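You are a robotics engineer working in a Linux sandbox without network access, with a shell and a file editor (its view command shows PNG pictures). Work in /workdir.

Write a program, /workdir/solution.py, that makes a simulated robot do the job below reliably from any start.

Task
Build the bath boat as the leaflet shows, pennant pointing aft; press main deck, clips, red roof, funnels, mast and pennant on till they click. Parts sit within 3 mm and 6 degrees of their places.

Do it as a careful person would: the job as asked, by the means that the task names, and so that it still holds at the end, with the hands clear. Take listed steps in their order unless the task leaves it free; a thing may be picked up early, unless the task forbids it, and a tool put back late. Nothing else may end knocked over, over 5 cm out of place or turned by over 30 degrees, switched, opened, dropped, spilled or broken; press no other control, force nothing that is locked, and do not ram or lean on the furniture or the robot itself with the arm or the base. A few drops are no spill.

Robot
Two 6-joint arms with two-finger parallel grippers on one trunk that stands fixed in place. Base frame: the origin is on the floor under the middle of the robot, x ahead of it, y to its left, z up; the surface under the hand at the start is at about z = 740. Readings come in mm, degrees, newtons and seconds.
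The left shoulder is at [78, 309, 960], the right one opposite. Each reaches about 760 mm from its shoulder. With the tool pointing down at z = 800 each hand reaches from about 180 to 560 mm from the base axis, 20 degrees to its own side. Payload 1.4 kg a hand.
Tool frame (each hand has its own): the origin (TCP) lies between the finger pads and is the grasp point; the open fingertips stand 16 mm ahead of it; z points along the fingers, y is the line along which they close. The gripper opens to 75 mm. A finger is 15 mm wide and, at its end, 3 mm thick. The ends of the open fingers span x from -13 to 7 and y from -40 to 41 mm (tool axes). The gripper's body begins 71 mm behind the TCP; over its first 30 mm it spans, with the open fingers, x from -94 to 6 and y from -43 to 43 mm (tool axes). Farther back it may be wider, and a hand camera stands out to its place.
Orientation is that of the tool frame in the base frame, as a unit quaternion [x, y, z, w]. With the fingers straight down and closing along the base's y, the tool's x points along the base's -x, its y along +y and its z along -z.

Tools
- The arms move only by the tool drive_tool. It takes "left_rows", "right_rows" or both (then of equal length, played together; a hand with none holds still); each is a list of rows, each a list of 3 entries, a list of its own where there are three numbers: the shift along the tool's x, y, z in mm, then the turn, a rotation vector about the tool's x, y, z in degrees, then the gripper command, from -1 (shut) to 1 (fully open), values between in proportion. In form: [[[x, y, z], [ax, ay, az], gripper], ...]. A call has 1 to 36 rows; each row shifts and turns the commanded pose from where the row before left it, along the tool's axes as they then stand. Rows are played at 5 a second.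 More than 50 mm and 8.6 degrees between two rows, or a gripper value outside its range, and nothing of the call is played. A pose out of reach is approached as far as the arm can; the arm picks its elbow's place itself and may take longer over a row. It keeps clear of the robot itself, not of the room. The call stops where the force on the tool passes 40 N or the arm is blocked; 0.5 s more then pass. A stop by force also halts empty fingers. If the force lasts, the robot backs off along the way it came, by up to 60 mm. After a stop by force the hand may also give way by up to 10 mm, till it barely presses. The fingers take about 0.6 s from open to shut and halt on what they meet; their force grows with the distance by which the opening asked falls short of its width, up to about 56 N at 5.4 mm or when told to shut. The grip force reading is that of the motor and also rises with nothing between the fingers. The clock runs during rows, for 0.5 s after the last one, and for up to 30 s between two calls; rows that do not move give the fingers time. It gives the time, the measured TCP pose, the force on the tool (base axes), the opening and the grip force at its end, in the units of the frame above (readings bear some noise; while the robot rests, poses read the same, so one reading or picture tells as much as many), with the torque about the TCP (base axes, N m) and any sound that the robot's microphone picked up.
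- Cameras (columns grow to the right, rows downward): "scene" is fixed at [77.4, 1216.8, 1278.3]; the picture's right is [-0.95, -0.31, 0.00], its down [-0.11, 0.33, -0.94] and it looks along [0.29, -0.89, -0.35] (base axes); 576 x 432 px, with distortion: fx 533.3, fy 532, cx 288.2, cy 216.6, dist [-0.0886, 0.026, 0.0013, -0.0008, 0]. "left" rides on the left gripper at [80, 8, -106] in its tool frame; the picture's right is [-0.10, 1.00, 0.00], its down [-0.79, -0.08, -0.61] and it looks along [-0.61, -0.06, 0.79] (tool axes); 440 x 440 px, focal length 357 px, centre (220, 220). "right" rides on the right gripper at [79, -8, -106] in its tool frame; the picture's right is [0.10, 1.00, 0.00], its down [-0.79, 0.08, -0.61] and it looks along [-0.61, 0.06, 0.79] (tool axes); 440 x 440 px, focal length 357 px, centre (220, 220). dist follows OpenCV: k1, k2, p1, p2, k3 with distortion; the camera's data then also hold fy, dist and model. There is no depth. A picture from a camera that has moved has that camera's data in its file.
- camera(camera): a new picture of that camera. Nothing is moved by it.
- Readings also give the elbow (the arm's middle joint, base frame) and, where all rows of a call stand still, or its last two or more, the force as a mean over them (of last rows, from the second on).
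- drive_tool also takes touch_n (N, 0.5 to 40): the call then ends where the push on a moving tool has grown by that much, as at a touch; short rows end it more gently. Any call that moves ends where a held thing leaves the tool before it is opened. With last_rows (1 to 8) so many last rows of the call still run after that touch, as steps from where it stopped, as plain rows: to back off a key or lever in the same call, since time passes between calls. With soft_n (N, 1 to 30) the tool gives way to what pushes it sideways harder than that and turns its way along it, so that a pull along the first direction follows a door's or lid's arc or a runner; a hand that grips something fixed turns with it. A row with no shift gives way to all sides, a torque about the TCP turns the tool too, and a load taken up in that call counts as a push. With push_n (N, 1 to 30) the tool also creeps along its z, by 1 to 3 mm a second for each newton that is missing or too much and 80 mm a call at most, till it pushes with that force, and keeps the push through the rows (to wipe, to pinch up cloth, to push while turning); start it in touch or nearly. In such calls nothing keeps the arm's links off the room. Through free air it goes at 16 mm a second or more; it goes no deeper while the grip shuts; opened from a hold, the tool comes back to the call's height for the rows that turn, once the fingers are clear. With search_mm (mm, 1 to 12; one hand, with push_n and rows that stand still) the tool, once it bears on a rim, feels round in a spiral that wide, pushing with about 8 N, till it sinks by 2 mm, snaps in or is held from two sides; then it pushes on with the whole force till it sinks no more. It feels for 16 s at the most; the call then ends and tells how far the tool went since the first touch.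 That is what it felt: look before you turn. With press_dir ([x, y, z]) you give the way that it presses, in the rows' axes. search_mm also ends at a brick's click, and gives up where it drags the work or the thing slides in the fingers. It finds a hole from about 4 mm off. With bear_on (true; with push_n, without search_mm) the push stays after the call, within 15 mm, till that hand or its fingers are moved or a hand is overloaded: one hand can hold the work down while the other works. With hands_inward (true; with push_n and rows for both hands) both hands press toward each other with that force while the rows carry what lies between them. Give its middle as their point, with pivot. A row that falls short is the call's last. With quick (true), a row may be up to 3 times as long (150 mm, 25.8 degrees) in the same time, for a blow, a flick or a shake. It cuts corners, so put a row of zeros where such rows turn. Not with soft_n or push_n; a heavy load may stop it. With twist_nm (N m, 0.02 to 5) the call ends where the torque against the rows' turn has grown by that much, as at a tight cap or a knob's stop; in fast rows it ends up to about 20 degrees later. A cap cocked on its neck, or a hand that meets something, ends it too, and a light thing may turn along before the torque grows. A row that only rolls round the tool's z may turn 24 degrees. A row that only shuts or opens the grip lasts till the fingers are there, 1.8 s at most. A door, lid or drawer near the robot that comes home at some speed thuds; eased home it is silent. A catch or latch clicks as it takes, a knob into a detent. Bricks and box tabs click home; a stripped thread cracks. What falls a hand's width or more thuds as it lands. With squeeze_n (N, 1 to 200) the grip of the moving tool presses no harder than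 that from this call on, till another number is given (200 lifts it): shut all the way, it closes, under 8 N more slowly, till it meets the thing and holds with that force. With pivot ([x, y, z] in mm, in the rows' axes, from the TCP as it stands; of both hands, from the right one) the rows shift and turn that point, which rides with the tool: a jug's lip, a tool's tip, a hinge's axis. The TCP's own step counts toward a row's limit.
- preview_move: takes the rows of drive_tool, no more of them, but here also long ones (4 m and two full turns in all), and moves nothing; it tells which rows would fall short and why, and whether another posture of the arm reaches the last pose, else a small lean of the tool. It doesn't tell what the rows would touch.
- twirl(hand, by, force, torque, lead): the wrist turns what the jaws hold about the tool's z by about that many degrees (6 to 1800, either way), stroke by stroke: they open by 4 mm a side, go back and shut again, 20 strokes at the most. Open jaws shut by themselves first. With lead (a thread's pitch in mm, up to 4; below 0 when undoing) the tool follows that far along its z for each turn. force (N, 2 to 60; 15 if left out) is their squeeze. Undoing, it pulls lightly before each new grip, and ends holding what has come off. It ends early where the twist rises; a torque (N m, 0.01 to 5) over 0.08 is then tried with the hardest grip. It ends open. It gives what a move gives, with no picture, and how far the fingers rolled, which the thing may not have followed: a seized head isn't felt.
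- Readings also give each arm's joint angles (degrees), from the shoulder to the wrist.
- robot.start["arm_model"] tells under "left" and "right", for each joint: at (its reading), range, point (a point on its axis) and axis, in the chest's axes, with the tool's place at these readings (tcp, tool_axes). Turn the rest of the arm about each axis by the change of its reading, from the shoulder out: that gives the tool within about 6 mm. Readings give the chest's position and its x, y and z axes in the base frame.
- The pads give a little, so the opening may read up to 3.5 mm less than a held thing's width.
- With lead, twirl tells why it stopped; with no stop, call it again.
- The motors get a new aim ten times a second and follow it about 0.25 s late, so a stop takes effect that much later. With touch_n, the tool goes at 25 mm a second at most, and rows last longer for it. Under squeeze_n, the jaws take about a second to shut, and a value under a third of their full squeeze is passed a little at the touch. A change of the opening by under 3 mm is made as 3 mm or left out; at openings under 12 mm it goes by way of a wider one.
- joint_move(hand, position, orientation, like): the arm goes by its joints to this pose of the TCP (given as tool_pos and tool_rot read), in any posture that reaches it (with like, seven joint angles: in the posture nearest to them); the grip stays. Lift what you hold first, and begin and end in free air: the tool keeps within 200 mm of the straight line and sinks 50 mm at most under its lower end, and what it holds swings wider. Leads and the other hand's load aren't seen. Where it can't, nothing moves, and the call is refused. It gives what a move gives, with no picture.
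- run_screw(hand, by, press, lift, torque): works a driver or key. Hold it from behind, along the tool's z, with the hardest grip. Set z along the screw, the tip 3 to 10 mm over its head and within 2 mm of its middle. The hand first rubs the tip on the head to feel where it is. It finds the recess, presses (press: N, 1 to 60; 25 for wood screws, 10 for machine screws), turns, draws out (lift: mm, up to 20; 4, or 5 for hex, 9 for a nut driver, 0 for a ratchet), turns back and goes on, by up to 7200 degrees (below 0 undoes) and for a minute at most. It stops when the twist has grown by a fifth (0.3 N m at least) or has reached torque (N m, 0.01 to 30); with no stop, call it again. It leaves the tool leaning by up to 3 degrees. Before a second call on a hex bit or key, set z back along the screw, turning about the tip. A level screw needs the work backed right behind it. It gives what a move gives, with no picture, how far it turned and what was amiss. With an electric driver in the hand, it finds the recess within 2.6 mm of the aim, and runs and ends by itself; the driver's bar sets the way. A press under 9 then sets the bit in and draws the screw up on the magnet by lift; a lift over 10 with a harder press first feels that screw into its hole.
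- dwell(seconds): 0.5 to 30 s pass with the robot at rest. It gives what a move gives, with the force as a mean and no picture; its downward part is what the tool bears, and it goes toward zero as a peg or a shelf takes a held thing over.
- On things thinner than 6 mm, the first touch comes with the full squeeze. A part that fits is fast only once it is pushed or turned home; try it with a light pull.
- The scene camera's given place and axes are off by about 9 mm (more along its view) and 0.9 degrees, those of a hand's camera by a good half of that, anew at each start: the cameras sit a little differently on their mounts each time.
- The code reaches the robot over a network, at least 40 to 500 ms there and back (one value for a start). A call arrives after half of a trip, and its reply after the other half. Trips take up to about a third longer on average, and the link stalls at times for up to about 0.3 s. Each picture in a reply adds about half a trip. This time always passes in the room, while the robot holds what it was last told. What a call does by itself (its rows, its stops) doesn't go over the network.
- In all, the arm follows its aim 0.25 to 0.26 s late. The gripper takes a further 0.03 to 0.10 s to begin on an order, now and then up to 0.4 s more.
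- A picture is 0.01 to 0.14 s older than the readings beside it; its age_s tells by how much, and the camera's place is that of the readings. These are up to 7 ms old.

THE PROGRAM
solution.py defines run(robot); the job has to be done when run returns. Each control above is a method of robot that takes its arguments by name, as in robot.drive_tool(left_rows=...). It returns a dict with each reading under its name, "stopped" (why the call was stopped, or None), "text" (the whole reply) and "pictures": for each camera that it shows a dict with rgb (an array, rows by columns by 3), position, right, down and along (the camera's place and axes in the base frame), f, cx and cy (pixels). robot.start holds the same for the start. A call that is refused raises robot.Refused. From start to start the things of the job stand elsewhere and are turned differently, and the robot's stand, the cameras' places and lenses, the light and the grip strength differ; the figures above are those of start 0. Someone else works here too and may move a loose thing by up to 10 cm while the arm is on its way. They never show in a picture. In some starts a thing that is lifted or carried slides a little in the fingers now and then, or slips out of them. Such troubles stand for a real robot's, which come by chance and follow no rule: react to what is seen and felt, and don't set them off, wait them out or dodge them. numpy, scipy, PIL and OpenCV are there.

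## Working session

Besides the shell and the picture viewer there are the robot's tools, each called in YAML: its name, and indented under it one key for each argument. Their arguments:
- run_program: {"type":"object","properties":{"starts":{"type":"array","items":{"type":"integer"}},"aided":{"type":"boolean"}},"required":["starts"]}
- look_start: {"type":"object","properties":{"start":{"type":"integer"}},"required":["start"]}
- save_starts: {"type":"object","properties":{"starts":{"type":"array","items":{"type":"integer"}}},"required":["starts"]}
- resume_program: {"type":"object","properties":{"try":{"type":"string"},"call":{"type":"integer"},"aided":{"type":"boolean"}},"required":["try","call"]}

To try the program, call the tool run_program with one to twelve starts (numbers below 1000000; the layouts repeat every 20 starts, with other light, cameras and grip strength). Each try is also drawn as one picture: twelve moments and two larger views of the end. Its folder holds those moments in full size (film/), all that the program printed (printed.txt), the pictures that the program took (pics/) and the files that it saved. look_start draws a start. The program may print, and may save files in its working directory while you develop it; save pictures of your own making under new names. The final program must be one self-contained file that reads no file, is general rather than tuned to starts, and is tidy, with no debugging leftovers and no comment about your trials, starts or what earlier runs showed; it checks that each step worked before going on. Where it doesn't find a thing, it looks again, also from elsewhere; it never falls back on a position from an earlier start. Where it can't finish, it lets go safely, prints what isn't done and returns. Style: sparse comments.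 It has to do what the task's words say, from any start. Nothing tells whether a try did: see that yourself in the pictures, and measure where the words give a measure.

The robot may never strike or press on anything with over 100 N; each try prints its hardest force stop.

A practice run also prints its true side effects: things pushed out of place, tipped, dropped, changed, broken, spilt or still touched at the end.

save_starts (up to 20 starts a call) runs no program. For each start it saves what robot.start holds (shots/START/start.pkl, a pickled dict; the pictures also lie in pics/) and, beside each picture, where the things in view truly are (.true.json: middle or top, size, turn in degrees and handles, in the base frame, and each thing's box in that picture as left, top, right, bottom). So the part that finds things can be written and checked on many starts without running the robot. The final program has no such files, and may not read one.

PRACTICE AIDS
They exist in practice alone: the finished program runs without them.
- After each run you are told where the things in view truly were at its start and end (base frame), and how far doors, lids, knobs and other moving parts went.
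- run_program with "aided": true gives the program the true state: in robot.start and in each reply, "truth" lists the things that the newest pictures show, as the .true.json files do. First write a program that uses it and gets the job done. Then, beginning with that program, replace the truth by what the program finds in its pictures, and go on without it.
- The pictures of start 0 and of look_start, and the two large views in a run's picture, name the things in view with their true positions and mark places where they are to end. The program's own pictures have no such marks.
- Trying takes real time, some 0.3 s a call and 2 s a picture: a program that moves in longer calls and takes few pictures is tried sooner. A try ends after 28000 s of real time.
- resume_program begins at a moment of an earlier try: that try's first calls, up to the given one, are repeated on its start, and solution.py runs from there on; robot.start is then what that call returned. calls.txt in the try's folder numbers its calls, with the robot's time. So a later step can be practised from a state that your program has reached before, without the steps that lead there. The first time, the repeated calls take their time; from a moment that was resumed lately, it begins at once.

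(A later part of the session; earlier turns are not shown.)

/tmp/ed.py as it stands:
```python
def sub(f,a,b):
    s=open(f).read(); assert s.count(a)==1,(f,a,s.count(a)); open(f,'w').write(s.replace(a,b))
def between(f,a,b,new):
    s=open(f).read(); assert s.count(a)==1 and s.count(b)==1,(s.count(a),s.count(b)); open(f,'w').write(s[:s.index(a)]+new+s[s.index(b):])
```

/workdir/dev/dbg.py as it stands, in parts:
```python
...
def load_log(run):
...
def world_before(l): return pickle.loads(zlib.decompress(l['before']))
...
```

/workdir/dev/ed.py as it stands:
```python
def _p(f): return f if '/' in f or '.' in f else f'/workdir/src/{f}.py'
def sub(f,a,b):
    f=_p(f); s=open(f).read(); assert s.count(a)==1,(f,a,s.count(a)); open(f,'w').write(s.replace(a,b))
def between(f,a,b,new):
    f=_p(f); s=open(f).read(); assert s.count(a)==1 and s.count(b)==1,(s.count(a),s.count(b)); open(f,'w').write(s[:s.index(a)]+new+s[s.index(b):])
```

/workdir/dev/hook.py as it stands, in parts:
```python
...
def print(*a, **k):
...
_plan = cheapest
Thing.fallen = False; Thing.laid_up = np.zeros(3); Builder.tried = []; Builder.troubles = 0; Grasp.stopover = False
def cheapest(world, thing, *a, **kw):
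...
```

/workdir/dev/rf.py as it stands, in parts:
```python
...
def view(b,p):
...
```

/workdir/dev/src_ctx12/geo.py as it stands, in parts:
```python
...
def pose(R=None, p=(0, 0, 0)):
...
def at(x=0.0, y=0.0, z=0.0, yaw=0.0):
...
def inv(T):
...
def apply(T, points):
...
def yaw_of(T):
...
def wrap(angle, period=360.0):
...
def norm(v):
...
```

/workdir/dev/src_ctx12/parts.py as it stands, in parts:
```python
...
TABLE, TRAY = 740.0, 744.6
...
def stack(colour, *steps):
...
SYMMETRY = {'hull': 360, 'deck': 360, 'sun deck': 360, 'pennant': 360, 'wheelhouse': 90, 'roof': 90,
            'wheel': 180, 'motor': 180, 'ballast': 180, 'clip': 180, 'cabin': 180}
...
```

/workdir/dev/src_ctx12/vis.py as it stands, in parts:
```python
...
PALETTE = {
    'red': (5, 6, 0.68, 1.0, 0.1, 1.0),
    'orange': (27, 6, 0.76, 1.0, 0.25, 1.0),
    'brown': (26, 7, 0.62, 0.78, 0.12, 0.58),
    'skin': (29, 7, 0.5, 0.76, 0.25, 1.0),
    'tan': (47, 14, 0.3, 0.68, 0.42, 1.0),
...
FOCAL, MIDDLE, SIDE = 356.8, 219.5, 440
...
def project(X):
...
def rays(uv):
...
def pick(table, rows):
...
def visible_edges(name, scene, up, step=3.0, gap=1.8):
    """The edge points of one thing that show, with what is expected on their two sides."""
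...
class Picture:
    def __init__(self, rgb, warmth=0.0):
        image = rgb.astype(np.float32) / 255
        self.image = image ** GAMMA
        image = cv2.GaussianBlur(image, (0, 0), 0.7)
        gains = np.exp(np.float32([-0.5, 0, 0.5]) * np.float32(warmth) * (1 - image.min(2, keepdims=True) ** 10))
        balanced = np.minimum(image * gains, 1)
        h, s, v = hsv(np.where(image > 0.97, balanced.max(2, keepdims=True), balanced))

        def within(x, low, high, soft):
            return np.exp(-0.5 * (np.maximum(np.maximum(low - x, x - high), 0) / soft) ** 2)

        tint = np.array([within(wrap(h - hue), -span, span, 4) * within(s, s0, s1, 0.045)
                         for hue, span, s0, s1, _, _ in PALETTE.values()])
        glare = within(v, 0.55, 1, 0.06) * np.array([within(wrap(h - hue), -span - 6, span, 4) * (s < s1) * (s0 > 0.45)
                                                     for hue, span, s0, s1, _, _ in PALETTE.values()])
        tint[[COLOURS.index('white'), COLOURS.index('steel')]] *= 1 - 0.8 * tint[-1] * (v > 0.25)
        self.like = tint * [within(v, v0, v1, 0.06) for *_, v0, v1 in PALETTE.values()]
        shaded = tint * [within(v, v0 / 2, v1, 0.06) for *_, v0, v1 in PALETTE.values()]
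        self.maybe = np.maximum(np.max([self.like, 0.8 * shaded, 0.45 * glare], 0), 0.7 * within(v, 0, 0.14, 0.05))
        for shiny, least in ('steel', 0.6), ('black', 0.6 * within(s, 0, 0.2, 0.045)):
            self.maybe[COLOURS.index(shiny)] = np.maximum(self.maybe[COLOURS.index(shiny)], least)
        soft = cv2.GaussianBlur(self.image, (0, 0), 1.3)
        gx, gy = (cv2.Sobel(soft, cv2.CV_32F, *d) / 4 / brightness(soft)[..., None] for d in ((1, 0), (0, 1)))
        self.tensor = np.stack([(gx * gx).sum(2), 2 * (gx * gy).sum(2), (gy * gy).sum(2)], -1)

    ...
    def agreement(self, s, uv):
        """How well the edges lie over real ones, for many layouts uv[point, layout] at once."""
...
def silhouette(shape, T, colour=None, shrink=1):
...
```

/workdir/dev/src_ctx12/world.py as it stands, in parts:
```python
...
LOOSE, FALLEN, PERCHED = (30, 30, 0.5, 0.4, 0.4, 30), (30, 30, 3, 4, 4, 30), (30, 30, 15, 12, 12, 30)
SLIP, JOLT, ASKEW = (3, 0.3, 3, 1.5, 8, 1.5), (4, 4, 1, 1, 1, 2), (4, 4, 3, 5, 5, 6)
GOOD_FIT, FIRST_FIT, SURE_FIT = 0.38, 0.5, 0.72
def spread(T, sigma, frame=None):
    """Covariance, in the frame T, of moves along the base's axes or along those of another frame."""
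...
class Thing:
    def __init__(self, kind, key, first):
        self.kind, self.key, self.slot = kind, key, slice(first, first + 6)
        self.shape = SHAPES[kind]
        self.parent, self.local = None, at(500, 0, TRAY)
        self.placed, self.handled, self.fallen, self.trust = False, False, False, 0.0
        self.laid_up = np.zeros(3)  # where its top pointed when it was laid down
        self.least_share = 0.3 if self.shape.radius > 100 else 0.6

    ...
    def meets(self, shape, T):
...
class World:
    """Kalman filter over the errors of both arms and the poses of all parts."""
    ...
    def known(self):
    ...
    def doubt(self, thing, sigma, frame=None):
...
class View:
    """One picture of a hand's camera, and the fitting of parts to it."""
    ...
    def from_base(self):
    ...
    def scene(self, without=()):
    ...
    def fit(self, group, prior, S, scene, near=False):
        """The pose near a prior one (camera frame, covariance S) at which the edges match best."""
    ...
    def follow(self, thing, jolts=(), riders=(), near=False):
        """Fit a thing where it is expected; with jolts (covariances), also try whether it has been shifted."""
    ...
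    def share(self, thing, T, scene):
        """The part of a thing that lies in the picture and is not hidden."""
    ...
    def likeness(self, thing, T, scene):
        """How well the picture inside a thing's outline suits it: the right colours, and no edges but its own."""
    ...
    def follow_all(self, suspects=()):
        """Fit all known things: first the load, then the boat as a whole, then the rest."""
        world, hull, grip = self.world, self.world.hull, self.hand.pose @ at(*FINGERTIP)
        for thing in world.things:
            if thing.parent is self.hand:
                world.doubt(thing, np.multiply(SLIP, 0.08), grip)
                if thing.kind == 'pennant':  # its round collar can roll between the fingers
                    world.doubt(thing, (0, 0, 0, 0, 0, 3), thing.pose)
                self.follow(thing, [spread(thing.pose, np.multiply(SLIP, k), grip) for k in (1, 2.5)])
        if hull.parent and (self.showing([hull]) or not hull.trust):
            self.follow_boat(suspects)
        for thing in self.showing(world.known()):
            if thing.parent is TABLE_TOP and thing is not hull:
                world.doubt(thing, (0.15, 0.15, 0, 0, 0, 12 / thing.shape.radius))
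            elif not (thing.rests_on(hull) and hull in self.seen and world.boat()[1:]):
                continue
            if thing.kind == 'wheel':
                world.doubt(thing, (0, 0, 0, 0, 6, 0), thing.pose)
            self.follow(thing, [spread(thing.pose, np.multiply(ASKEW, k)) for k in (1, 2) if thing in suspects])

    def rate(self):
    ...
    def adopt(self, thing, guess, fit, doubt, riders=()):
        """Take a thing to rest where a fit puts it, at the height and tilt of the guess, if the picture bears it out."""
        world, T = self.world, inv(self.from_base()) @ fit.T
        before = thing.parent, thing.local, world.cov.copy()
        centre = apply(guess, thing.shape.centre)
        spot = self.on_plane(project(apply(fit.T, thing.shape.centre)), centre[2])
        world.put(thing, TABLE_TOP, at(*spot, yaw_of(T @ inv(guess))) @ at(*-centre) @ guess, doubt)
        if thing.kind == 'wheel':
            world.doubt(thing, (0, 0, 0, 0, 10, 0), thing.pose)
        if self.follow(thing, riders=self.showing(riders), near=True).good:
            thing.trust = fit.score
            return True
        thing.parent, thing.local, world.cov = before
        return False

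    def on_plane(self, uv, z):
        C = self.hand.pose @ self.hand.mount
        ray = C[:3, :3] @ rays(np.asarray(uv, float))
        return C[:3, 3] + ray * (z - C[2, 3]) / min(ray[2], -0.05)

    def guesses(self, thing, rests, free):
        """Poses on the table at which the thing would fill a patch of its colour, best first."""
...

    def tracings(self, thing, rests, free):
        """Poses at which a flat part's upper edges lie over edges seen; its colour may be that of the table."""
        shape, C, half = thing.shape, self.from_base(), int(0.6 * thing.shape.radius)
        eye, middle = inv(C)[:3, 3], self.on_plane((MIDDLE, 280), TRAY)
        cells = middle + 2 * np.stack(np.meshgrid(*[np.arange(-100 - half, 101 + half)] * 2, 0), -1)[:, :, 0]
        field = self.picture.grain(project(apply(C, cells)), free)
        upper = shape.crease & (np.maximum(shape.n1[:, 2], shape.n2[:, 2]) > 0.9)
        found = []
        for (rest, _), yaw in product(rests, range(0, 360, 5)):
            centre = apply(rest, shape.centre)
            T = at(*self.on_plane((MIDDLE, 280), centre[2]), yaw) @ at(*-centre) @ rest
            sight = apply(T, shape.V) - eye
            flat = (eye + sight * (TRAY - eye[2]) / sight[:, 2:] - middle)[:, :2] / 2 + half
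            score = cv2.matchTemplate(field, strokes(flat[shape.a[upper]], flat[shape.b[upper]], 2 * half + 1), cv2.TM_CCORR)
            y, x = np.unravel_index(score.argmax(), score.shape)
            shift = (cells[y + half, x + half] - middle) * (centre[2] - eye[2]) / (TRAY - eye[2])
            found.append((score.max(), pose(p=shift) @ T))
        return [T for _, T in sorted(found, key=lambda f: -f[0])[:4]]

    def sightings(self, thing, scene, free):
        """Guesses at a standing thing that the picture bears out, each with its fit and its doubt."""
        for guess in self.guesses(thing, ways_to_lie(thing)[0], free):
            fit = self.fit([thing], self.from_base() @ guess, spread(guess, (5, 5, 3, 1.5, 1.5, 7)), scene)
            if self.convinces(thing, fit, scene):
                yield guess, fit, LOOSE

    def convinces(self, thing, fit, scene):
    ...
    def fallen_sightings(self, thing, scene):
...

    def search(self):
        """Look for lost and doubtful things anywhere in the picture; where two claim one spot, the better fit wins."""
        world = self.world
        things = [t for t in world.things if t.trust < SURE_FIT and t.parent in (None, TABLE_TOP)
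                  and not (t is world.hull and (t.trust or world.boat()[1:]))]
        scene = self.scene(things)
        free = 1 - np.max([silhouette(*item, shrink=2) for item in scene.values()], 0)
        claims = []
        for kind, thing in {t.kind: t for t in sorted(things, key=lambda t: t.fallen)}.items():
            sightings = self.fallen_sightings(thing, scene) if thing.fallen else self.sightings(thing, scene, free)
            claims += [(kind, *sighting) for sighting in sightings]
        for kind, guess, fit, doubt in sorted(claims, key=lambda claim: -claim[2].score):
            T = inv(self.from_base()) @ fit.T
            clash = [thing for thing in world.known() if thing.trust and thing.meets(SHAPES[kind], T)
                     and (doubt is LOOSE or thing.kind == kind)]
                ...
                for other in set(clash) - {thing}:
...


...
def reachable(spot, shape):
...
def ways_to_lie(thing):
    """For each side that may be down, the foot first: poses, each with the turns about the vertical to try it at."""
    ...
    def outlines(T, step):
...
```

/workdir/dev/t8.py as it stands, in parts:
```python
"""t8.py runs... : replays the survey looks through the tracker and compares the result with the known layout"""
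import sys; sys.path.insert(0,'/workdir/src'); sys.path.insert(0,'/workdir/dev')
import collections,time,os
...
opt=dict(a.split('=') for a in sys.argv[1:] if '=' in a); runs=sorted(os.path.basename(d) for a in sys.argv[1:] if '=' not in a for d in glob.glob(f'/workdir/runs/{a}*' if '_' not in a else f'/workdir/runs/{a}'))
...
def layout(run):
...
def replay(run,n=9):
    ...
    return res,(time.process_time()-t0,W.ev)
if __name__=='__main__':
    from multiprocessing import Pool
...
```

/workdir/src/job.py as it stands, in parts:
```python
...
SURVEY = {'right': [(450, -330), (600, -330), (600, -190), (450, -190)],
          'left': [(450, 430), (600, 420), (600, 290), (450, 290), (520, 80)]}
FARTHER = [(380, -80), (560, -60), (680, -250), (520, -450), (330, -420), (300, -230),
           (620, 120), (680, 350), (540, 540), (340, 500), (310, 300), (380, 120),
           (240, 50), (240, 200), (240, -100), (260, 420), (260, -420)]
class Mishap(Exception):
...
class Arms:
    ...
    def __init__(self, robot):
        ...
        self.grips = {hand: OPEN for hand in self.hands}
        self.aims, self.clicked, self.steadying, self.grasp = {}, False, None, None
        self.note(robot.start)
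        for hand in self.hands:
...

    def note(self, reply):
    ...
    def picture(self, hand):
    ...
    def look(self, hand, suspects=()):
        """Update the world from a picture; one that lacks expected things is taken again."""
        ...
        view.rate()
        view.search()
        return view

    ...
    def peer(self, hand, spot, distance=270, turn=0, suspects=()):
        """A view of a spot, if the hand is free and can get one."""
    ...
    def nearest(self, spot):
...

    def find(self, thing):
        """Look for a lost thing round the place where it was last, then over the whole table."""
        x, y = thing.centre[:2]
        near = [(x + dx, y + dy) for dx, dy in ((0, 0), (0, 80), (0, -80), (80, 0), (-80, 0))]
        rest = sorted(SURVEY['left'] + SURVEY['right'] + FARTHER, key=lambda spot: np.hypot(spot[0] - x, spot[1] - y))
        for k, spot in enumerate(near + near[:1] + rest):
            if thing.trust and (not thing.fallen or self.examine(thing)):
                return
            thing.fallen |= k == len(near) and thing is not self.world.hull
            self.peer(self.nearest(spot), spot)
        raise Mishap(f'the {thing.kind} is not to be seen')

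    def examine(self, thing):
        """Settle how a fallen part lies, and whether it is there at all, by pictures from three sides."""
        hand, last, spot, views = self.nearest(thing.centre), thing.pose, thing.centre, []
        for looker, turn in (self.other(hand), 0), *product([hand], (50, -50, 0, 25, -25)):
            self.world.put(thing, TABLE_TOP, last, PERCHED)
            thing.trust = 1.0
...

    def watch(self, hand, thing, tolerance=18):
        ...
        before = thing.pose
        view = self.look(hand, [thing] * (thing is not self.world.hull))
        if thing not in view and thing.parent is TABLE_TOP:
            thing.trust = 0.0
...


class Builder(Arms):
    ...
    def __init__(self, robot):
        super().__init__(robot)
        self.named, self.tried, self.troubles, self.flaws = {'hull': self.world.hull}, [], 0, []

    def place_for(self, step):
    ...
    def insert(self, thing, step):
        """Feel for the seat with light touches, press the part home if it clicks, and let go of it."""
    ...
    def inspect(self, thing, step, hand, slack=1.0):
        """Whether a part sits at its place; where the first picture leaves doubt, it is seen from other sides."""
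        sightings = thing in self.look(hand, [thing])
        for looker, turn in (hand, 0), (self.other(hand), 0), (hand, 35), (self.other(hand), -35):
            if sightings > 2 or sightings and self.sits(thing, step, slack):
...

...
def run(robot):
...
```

View /tmp/m.png

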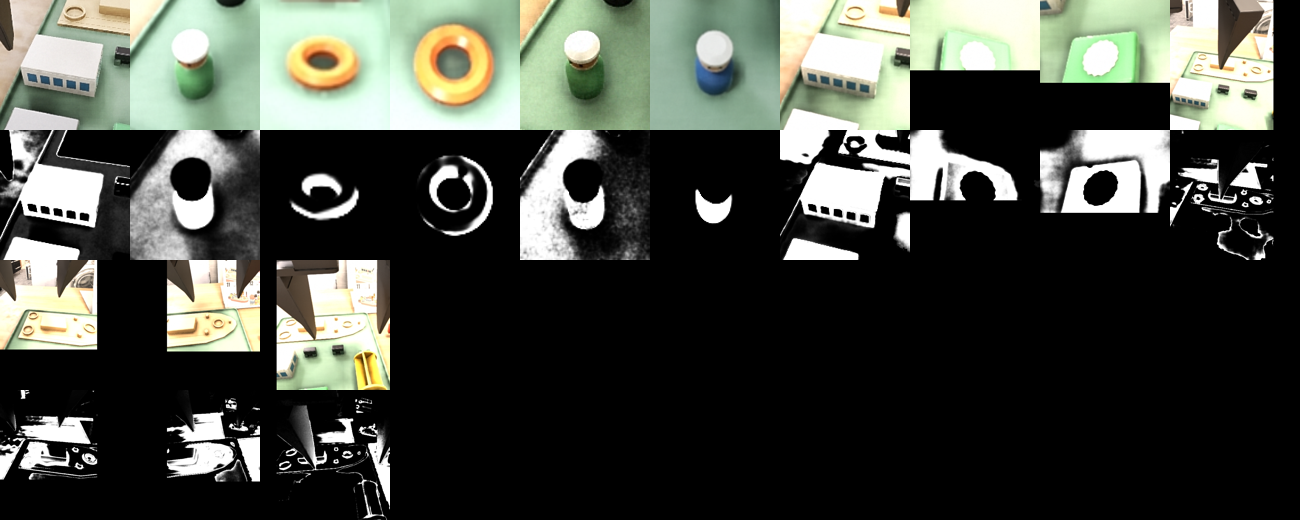

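```bash
cd /workdir; export OMP_NUM_THREADS=1 OPENBLAS_NUM_THREADS=1; cp -r src dev/src_ctx12b; python3 - <<'E'
import sys; sys.path.insert(0,'/workdir/dev')
from ed import *
sub('vis','''        self.maybe = np.maximum(np.max([self.like, 0.8 * shaded, 0.45 * glare], 0), 0.7 * within(v, 0, 0.14, 0.05))
''','''        burnt = within(v, 0.98, 1, 0.02) * [np.maximum(within(wrap(h - hue), -span - 15, span + 15, 4) * (s > 0.25),
                                                       (s < 0.4) * (s0 < 0.45)) * (s < s1 + 0.1) * (v1 == 1)
                                            for hue, span, s0, s1, _, v1 in PALETTE.values()]
        self.maybe = np.max([self.like, 0.8 * shaded, 0.45 * glare, 0.75 * burnt], 0)
        self.maybe = np.maximum(self.maybe, 0.7 * within(v, 0, 0.14, 0.05))
''')
sub('world','''        ray = C[:3, :3] @ rays(np.asarray(uv, float))
        return C[:3, 3] + ray * (z - C[2, 3]) / min(ray[2], -0.05)
''','''        ray = rays(np.asarray(uv, float)) @ C[:3, :3].T
        return C[:3, 3] + ray * (z - C[2, 3]) / np.minimum(ray[..., 2:], -0.05)
''')
sub('world','''    def tracings(self, thing, rests, free):
''','''    def outlines(self, thing, rests, free):
        """Poses at which a part's edges lie over edges seen, tried all over the picture; no patch of colour is needed."""
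        shape, C, found = thing.shape, self.from_base(), []
        tile = np.stack(np.meshgrid(*[np.arange(-54, 55, 3)] * 2), -1).reshape(-1, 2)
        for (rest, turns), middle in product(rests, product(range(55, SIDE, 110), (55, 165, 275))):
            centre, pixels = apply(rest, shape.centre), tile + middle
            spot, spots = self.on_plane(middle, centre[2]), self.on_plane(pixels, centre[2])
            shows = free[pixels[:, 1] // 2, pixels[:, 0] // 2] * [reachable(other, shape) for other in spots]
            for yaw in turns if shows.any() else ():
                T = at(*spot, yaw) @ at(*-centre) @ rest
                s = visible_edges(thing.key, {thing.key: (shape, C @ T)}, C[:3, 2])
                s = pick(s, slice(None, None, len(s['P']) // 80 + 1))
                if len(s['P']) > 20:
                    score = shows * self.picture.agreement(s, project(apply(C, apply(T, s['P'])[:, None] + spots - spot)))
                    found.append((score.max(), pose(p=spots[score.argmax()] - spot) @ T))
        return [T for _, T in sorted(found, key=lambda f: -f[0])[:8]]

    def tracings(self, thing, rests, free):
''')
sub('world','''self.on_plane((MIDDLE, 280), TRAY)''','''self.on_plane((MIDDLE, 130), TRAY)''')
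sub('world','''self.on_plane((MIDDLE, 280), centre[2])''','''self.on_plane((MIDDLE, 130), centre[2])''')
sub('world','''    def sightings(self, thing, scene, free):
        """Guesses at a standing thing that the picture bears out, each with its fit and its doubt."""
        for guess in self.guesses(thing, ways_to_lie(thing)[0], free):
''','''    def sightings(self, thing, scene, free, thorough):
        """Guesses at a standing thing that the picture bears out, each with its fit and its doubt."""
        finders = [self.guesses] + [self.tracings if thing.shape.radius > 100 else self.outlines] * thorough
        for guess in [T for find in finders for T in find(thing, ways_to_lie(thing)[0], free)]:
''')
sub('world','''    def search(self):
''','''    def search(self, wanted=()):
''')
sub('world','''        for kind, thing in {t.kind: t for t in sorted(things, key=lambda t: t.fallen)}.items():
            sightings = self.fallen_sightings(thing, scene) if thing.fallen else self.sightings(thing, scene, free)
''','''        for kind, thing in {t.kind: t for t in sorted(things, key=lambda t: (t.fallen, t in wanted))}.items():
            thorough = thing in wanted and not thing.trust
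            sightings = self.fallen_sightings(thing, scene) if thing.fallen else self.sightings(thing, scene, free, thorough)
''')
E
cat > dev/to.py <<'E'
"""to.py runs... : thorough search alone (no patches), for each kind in each survey picture: hits, misses, false ones"""
import sys; sys.path.insert(0,'/workdir/dev')
from t8 import *
def one(run):
  truth=layout(run); W=World(); res=[]; E=replay(run)
  for i,l in [(i,l) for i,l in enumerate(load_log(run)) if 'C' in l][:9]:
    B=world_before(l); h=E.hands[l['side']]; b=B.hands[l['side']]; h.mount=b.mount
    E.note(h,b.read); h.opening=b.opening
    v=View(E,h,cv2.imdecode(l['rgb'],1)); v.follow_all()
    for kind in (opt['k'].split(',') if 'k' in opt else dict(truth)):
        same=[t for t in E.things if t.kind==kind]; th=same[0]; scene=v.scene(same); C=v.from_base()
        vis=[T for k,T in truth if k==kind and apply(C@T,th.shape.centre)[2]>50 and v.share(th,C@T,scene)>th.least_share+0.15]
        if not vis and (i+len(kind))%3: continue
        free = 1 - np.max([silhouette(*item, shrink=2) for item in scene.values()], 0)
        t0=time.process_time(); g=v.guesses; v.guesses=lambda *a:[]
        S=[(inv(C)@f.T,f.score) for _,f,_ in v.sightings(th,scene,free,True)]; v.guesses=g
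        near=lambda T,U:norm((T-U)[:2,3])<30 and abs(wrap(yaw_of(T)-yaw_of(U),SYMMETRY.get(kind,1)))<10
        good=[s for T,s in S if any(near(T,U) for k,U in truth if k==kind)]; bad=[(round(s,2),*T[:2,3].round().astype(int).tolist(),round(yaw_of(T))) for T,s in S if not any(near(T,U) for k,U in truth if k==kind) and s>max(good,default=0) and not any(t.trust and t not in same and t.meets(th.shape,T) for t in E.known())]
        res.append((run[4:].replace('start',''),i,kind,bool(vis),bool(good),sorted(bad)[-1:],time.process_time()-t0))
  return res
if __name__=='__main__':
    from multiprocessing import Pool
    R=[r for o in Pool(2).map(one,runs,1) for r in o]
    for k in sorted({r[2] for r in R}):
        rs=[r for r in R if r[2]==k]
        print('%-14s seen %d/%d  %.1fs'%(k,sum(r[3] and r[4] for r in rs),sum(r[3] for r in rs),np.mean([r[6] for r in rs])),'miss',*['%s#%d'%r[:2] for r in rs if r[3] and not r[4]][:6],'| false',sum(bool(r[5]) for r in rs),'of',len(rs),*['%s#%d%s'%(*r[:2],r[5][0]) for r in rs if r[5]][:3])
E
timeout 570 python3 dev/to.py 060_start96 060_start1049 060_start1021 060_start1005 | cut -c1-220
```

```text
ballast        seen 4/4  1.6s miss | false 5 of 16 1005#14(np.float64(0.64), 695, 151, -89) 1021#8(np.float64(0.52), 643, -227, -179) 1049#14(np.float64(0.67), 699, 194, -99)
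blue sailor    seen 4/4  0.3s miss | false 0 of 16
cabin          seen 4/4  2.3s miss | false 1 of 12 1021#13(np.float64(0.63), 515, 439, 0)
clip           seen 8/8  1.4s miss | false 3 of 20 1005#14(np.float64(0.57), 685, 176, -174) 1021#14(np.float64(0.62), 687, 187, -172) 1049#14(np.float64(0.71), 692, 174, -175)
crown          seen 8/8  0.2s miss | false 0 of 20
deck           seen 16/16  0.6s miss | false 0 of 24
funnel         seen 17/17  0.3s miss | false 0 of 22
green sailor   seen 4/4  0.3s miss | false 1 of 12 96#6(np.float64(0.5), 408, -333, -90)
hull           seen 4/5  0.8s miss 1049#13 | false 0 of 13
life ring      seen 7/8  0.3s miss 1021#6 | false 0 of 16
mast           seen 13/13  0.3s miss | false 1 of 21 1049#14(np.float64(0.53), 686, 136, -90)
motor          seen 6/6  1.8s miss | false 0 of 12
orange sailor  seen 8/8  0.3s miss | false 0 of 20
pennant        seen 8/8  2.7s miss | false 0 of 20
roof           seen 8/8  0.8s miss | false 0 of 20
sun deck       seen 6/6  3.6s miss | false 0 of 18
wheel          seen 4/4  6.6s miss | false 0 of 12
wheelhouse     seen 11/12  0.9s miss 96#6 | false 0 of 18
```

```bash
cd /workdir; export OMP_NUM_THREADS=1 OPENBLAS_NUM_THREADS=1; python3 - <<'E'
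import sys; sys.path.insert(0,'/workdir/dev')
from ed import *
sub('world','''            self.follow(thing, [spread(thing.pose, np.multiply(ASKEW, k)) for k in (1, 2) if thing in suspects])
''','''            suspect = thing in suspects and thing is not hull
            self.follow(thing, [spread(thing.pose, np.multiply(ASKEW, k)) for k in (1, 2) if suspect])
''')
sub('world','''        self.placed, self.handled, self.fallen, self.trust = False, False, False, 0.0
''','''        self.sighted = self.placed = self.handled = self.fallen = False
        self.trust = 0.0
''')
sub('world','''            thing.trust = fit.score
            return True
''','''            thing.trust, thing.sighted = fit.score, True
            return True
''')
sub('job','''        view = self.look(hand, [thing] * (thing is not self.world.hull))
''','''        view = self.look(hand, [thing])
''')
sub('job','''        self.look(hand, [thing] * (thing is not self.world.hull))
''','''        self.look(hand, [thing])
''')
sub('job','''        view.search()
''','''        view.search(suspects)
''')
between('job','''    def find(self, thing):''','''    def examine(self''','''    def find(self, thing):
        """Look for a lost thing round the place where it was last, then over the whole table, each time from a new side."""
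        x, y = thing.centre[:2]
        survey, turn = SURVEY['left'] + SURVEY['right'], (0, 20, -20)[self.troubles % 3]
        near = [(x + dx, y + dy) for dx, dy in ((0, 0), (0, 80), (0, -80), (80, 0), (-80, 0))] if thing.sighted else survey
        rest = sorted(survey + FARTHER, key=lambda spot: np.hypot(spot[0] - x, spot[1] - y))
        for k, spot in enumerate(near + near[:1] + rest):
            if thing.trust and (not thing.fallen or self.examine(thing)):
                return
            thing.fallen |= k == len(near) and thing is not self.world.hull
            self.peer(self.nearest(spot), spot, 270, turn, [thing])
            if thing.trust and not thing.fallen:
                self.peer(self.nearest(thing.centre), thing.centre, 230, turn - np.copysign(25, turn))
        thing.fallen = thing.handled
        raise Mishap(f'the {thing.kind} is not to be seen')

''')
sub('job','''        self.aims, self.clicked, self.steadying, self.grasp = {}, False, None, None
''','''        self.aims, self.clicked, self.steadying, self.grasp, self.troubles = {}, False, None, None, 0
''')
sub('job','''        self.named, self.tried, self.troubles, self.flaws = {'hull': self.world.hull}, [], 0, []
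''','''        self.named, self.tried, self.flaws = {'hull': self.world.hull}, [], []
''')
E
sed -n '/def find/,/def examine/p' src/job.py | tail -5; grep -n "Thing.fallen = False" dev/*.py | cut -c1-120
sed -i 's/^Thing.fallen = False;/Thing.sighted = True; Builder.flaws = []; Thing.fallen = False;/' dev/hook.py
python3 - <<'E'
s=open('/workdir/dev/to.py').read()
s=s.replace("S=[(inv(C)@f.T,f.score) for _,f,_ in v.sightings(th,scene,free,True)]; v.guesses=g","F=[f for _,f,_ in v.sightings(th,scene,free,True) if reachable((inv(C)@f.T)[:3,3],th.shape)]; S=[(inv(C)@f.T,f.score) for f in F]; v.guesses=g; LK={f.score:v.likeness(th,f.T,scene) for f in F}")
s=s.replace("bad=[(round(s,2),","bad=[(round(float(s),2),round(float(LK[s]),2),").replace("time.process_time()-t0))","time.process_time()-t0,(max(good),LK[max(good)]) if good else None))")
s=s.replace("'miss',*[","'score,like min',np.min([r[7] for r in rs if r[7]],0).round(2),'miss',*[")
open('/workdir/dev/to.py','w').write(s)
E
timeout 570 python3 dev/to.py 060_start96 060_start1049 060_start1021 060_start1053 | cut -c1-220
```

```text
                self.peer(self.nearest(thing.centre), thing.centre, 230, turn - np.copysign(25, turn))
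        thing.fallen = thing.handled
        raise Mishap(f'the {thing.kind} is not to be seen')

    def examine(self, thing):
dev/hook.py:84:Thing.fallen = False; Thing.laid_up = np.zeros(3); Builder.tried = []; Builder.troubles = 0; Grasp.stopov
ballast        seen 4/4  1.7s score,like min [0.69 0.9 ] miss | false 4 of 16 1021#8(0.52, 0.49, 643, -227, -179) 1049#14(0.67, 0.49, 699, 194, -99) 96#11(0.52, 0.5, 573, 411, -89)
blue sailor    seen 4/4  0.3s score,like min [0.67 0.66] miss | false 0 of 16
cabin          seen 4/4  2.5s score,like min [0.89 0.91] miss | false 2 of 12 1021#13(0.63, 0.6, 515, 439, 0) 1053#13(0.5, 0.6, 510, 436, -178)
clip           seen 8/8  1.5s score,like min [0.79 0.64] miss | false 3 of 20 1021#14(0.62, 0.52, 687, 187, -172) 1049#14(0.65, 0.55, 685, 173, 179) 1053#11(0.57, 0.59, 644, 500, 178)
crown          seen 8/8  0.2s score,like min [0.9  0.72] miss | false 0 of 20
deck           seen 16/16  0.7s score,like min [0.59 0.73] miss | false 0 of 24
funnel         seen 16/16  0.3s score,like min [0.68 0.51] miss | false 0 of 21
green sailor   seen 4/4  0.3s score,like min [0.68 0.62] miss | false 1 of 12 96#6(0.5, 0.51, 408, -333, -90)
hull           seen 4/5  0.9s score,like min [0.58 0.6 ] miss 1049#13 | false 0 of 13
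life ring      seen 7/8  0.3s score,like min [0.7  0.72] miss 1021#6 | false 0 of 16
mast           seen 14/14  0.3s score,like min [0.55 0.34] miss | false 1 of 22 1049#14(0.53, 0.32, 686, 136, -90)
motor          seen 6/6  1.9s score,like min [0.83 0.81] miss | false 0 of 12
orange sailor  seen 8/8  0.3s score,like min [0.65 0.58] miss | false 0 of 20
pennant        seen 8/8  2.9s score,like min [0.61 0.36] miss | false 0 of 20
roof           seen 8/8  0.8s score,like min [0.91 0.8 ] miss | false 0 of 20
sun deck       seen 5/5  3.9s score,like min [0.86 0.66] miss | false 0 of 17
wheel          seen 4/4  7.0s score,like min [0.65 0.36] miss | false 0 of 12
wheelhouse     seen 11/13  1.0s score,like min [0.69 0.77] miss 1053#6 96#6 | false 0 of 19
```

```bash
cd /workdir; export OMP_NUM_THREADS=1 OPENBLAS_NUM_THREADS=1; python3 - <<'E'
import sys; sys.path.insert(0,'/workdir/dev')
from ed import *
between('world','''    def sightings(self, thing, scene, free, thorough):''','''    def convinces(self''','''    def sightings(self, thing, scene, free, thorough):
        """Guesses at a standing thing that the picture bears out, each with its fit and its doubt."""
        by_edges = self.tracings if thing.shape.radius > 100 else self.outlines
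        for find, least in [(self.guesses, FIRST_FIT)] + [(by_edges, FIRST_FIT + 0.08)] * thorough:
            for guess in find(thing, ways_to_lie(thing)[0], free):
                fit = self.fit([thing], self.from_base() @ guess, spread(guess, (5, 5, 3, 1.5, 1.5, 7)), scene)
                if fit.score > least and self.convinces(thing, fit, scene):
                    yield guess, fit, LOOSE

''')
E
python3 dev/t8.py 015 | cut -c1-200;  python3 dev/t8.py 060 | cut -c1-200; python3 dev/mk.py final; python3 dev/tidy.py; python3 dev/mk.py
```

```text
miss 0 false 0 ok 252 cpu/run 14, misses of trusted 0.00 err p50/90/max [ 4.1  6.6 10.9] trust 0.833
ballast        ok   7 (min 0.68 p50 0.78) miss  1 60_1040 FALSE 60_1040 0.65 [691. -83.] -91
blue sailor    ok   7 (min 0.70 p50 0.81) miss  1 60_96
cabin          ok   6 (min 0.82 p50 0.91) miss  2 60_1049 60_96
clip           ok  15 (min 0.72 p50 0.87) miss  1 60_1021 FALSE 60_1021 0.66 [525. 388.] -51
deck           ok   7 (min 0.78 p50 0.87) miss  1 60_96
green sailor   ok   6 (min 0.68 p50 0.80) miss  2 60_1021 60_1049
hull           ok   7 (min 0.60 p50 0.79) miss  1 60_2 FALSE 60_2 0.50 [569.  86.] 85
motor          ok   7 (min 0.78 p50 0.85) miss  1 60_96
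miss 10 false 3 ok 158 cpu/run 20, misses of trusted 0.00 err p50/90/max [4.1 5.7 6.2] trust 0.831
unused ['run', '__contains__', '_']
keys ['_rows'] 2073 lines
```

```bash
cd /workdir; export OMP_NUM_THREADS=1 OPENBLAS_NUM_THREADS=1; python3 dev/t8.py 060_start2 v=1 | cut -c1-150 | sed 's/ MISS \[\]//' ; python3 dev/t8.py 060_start1040 v=1 | cut -c1-150| sed 's/ MISS \[\]//'; python3 - <<'E'
import sys; sys.path.insert(0,'/workdir/src'); sys.path.insert(0,'/workdir/dev')
from dbg import *
from PIL import Image
ims=[]
for run,ids in (('060_start2',(9,14)),('060_start1040',(8,))):
    L=load_log(run)
    ims+=[cv2.imdecode(L[i]['rgb'],1)[::-1,::-1] for i in ids]
Image.fromarray(np.hstack(ims)).save('/tmp/m.png')
E
```

```text
6 crown:93 penna:92 roof :94 mast :89 funne:91 life :88 blue :81 orang:80 wheel:78
7 mast :78 wheel:80 roof :94 life :84 funne:86 sun d:91
8 sun d:88 mast :73 wheel:89 funne:85 funne:85 roof :88
9 sun d:89 orang:84 funne:88 penna:94 roof :94 funne:89 crown:91 blue :95 life :87 crown:93 green:81
10 clip :89 motor:80 clip :84 balla:73 deck :76 cabin:89
11 deck :89 cabin:91 clip :90
12 deck :84 clip :93 clip :77
13 deck :88 motor:77 cabin:85 balla:78 clip :81 clip :86 wheel:77 hull :50
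14 hull :50 funne:95 funne:92
hull           ok   0 (min 0.00 p50 0.00) miss  1 60_2 FALSE 60_2 0.50 [569.  86.] 85
miss 1 false 1 ok 20 cpu/run 16, misses of trusted 0.00 err p50/90/max [2.2 4.  4.5] trust 0.856
6 penna:91 blue :81 mast :88 orang:83 life :89 balla:76 crown:90 funne:88 roof :93 clip :56
7 mast :84 roof :92 life :81 funne:86 sun d:89 wheel:82
8 sun d:84 mast :75 wheel:91 funne:84 roof :90 funne:87 life :86
9 sun d:92 mast :89 orang:83 funne:88 penna:92 balla:53 roof :86 funne:87 blue :87 crown:89 life :85 clip :53 crown:93 green:82
10 cabin:90 clip :88 deck :88 clip :88 motor:79
11 deck :88 cabin:99 clip :97 clip :95
12 deck :81 clip :95
13 deck :87 motor:84 cabin:89 clip :77 clip :82 hull :78 wheel:74
14 hull :69 funne:83 balla:41 funne:90
ballast        ok   0 (min 0.00 p50 0.00) miss  1 60_1040 FALSE 60_1040 0.65 [691. -83.] -91
miss 1 false 1 ok 20 cpu/run 15, misses of trusted 0.00 err p50/90/max [4.9 5.3 5.4] trust 0.850
```

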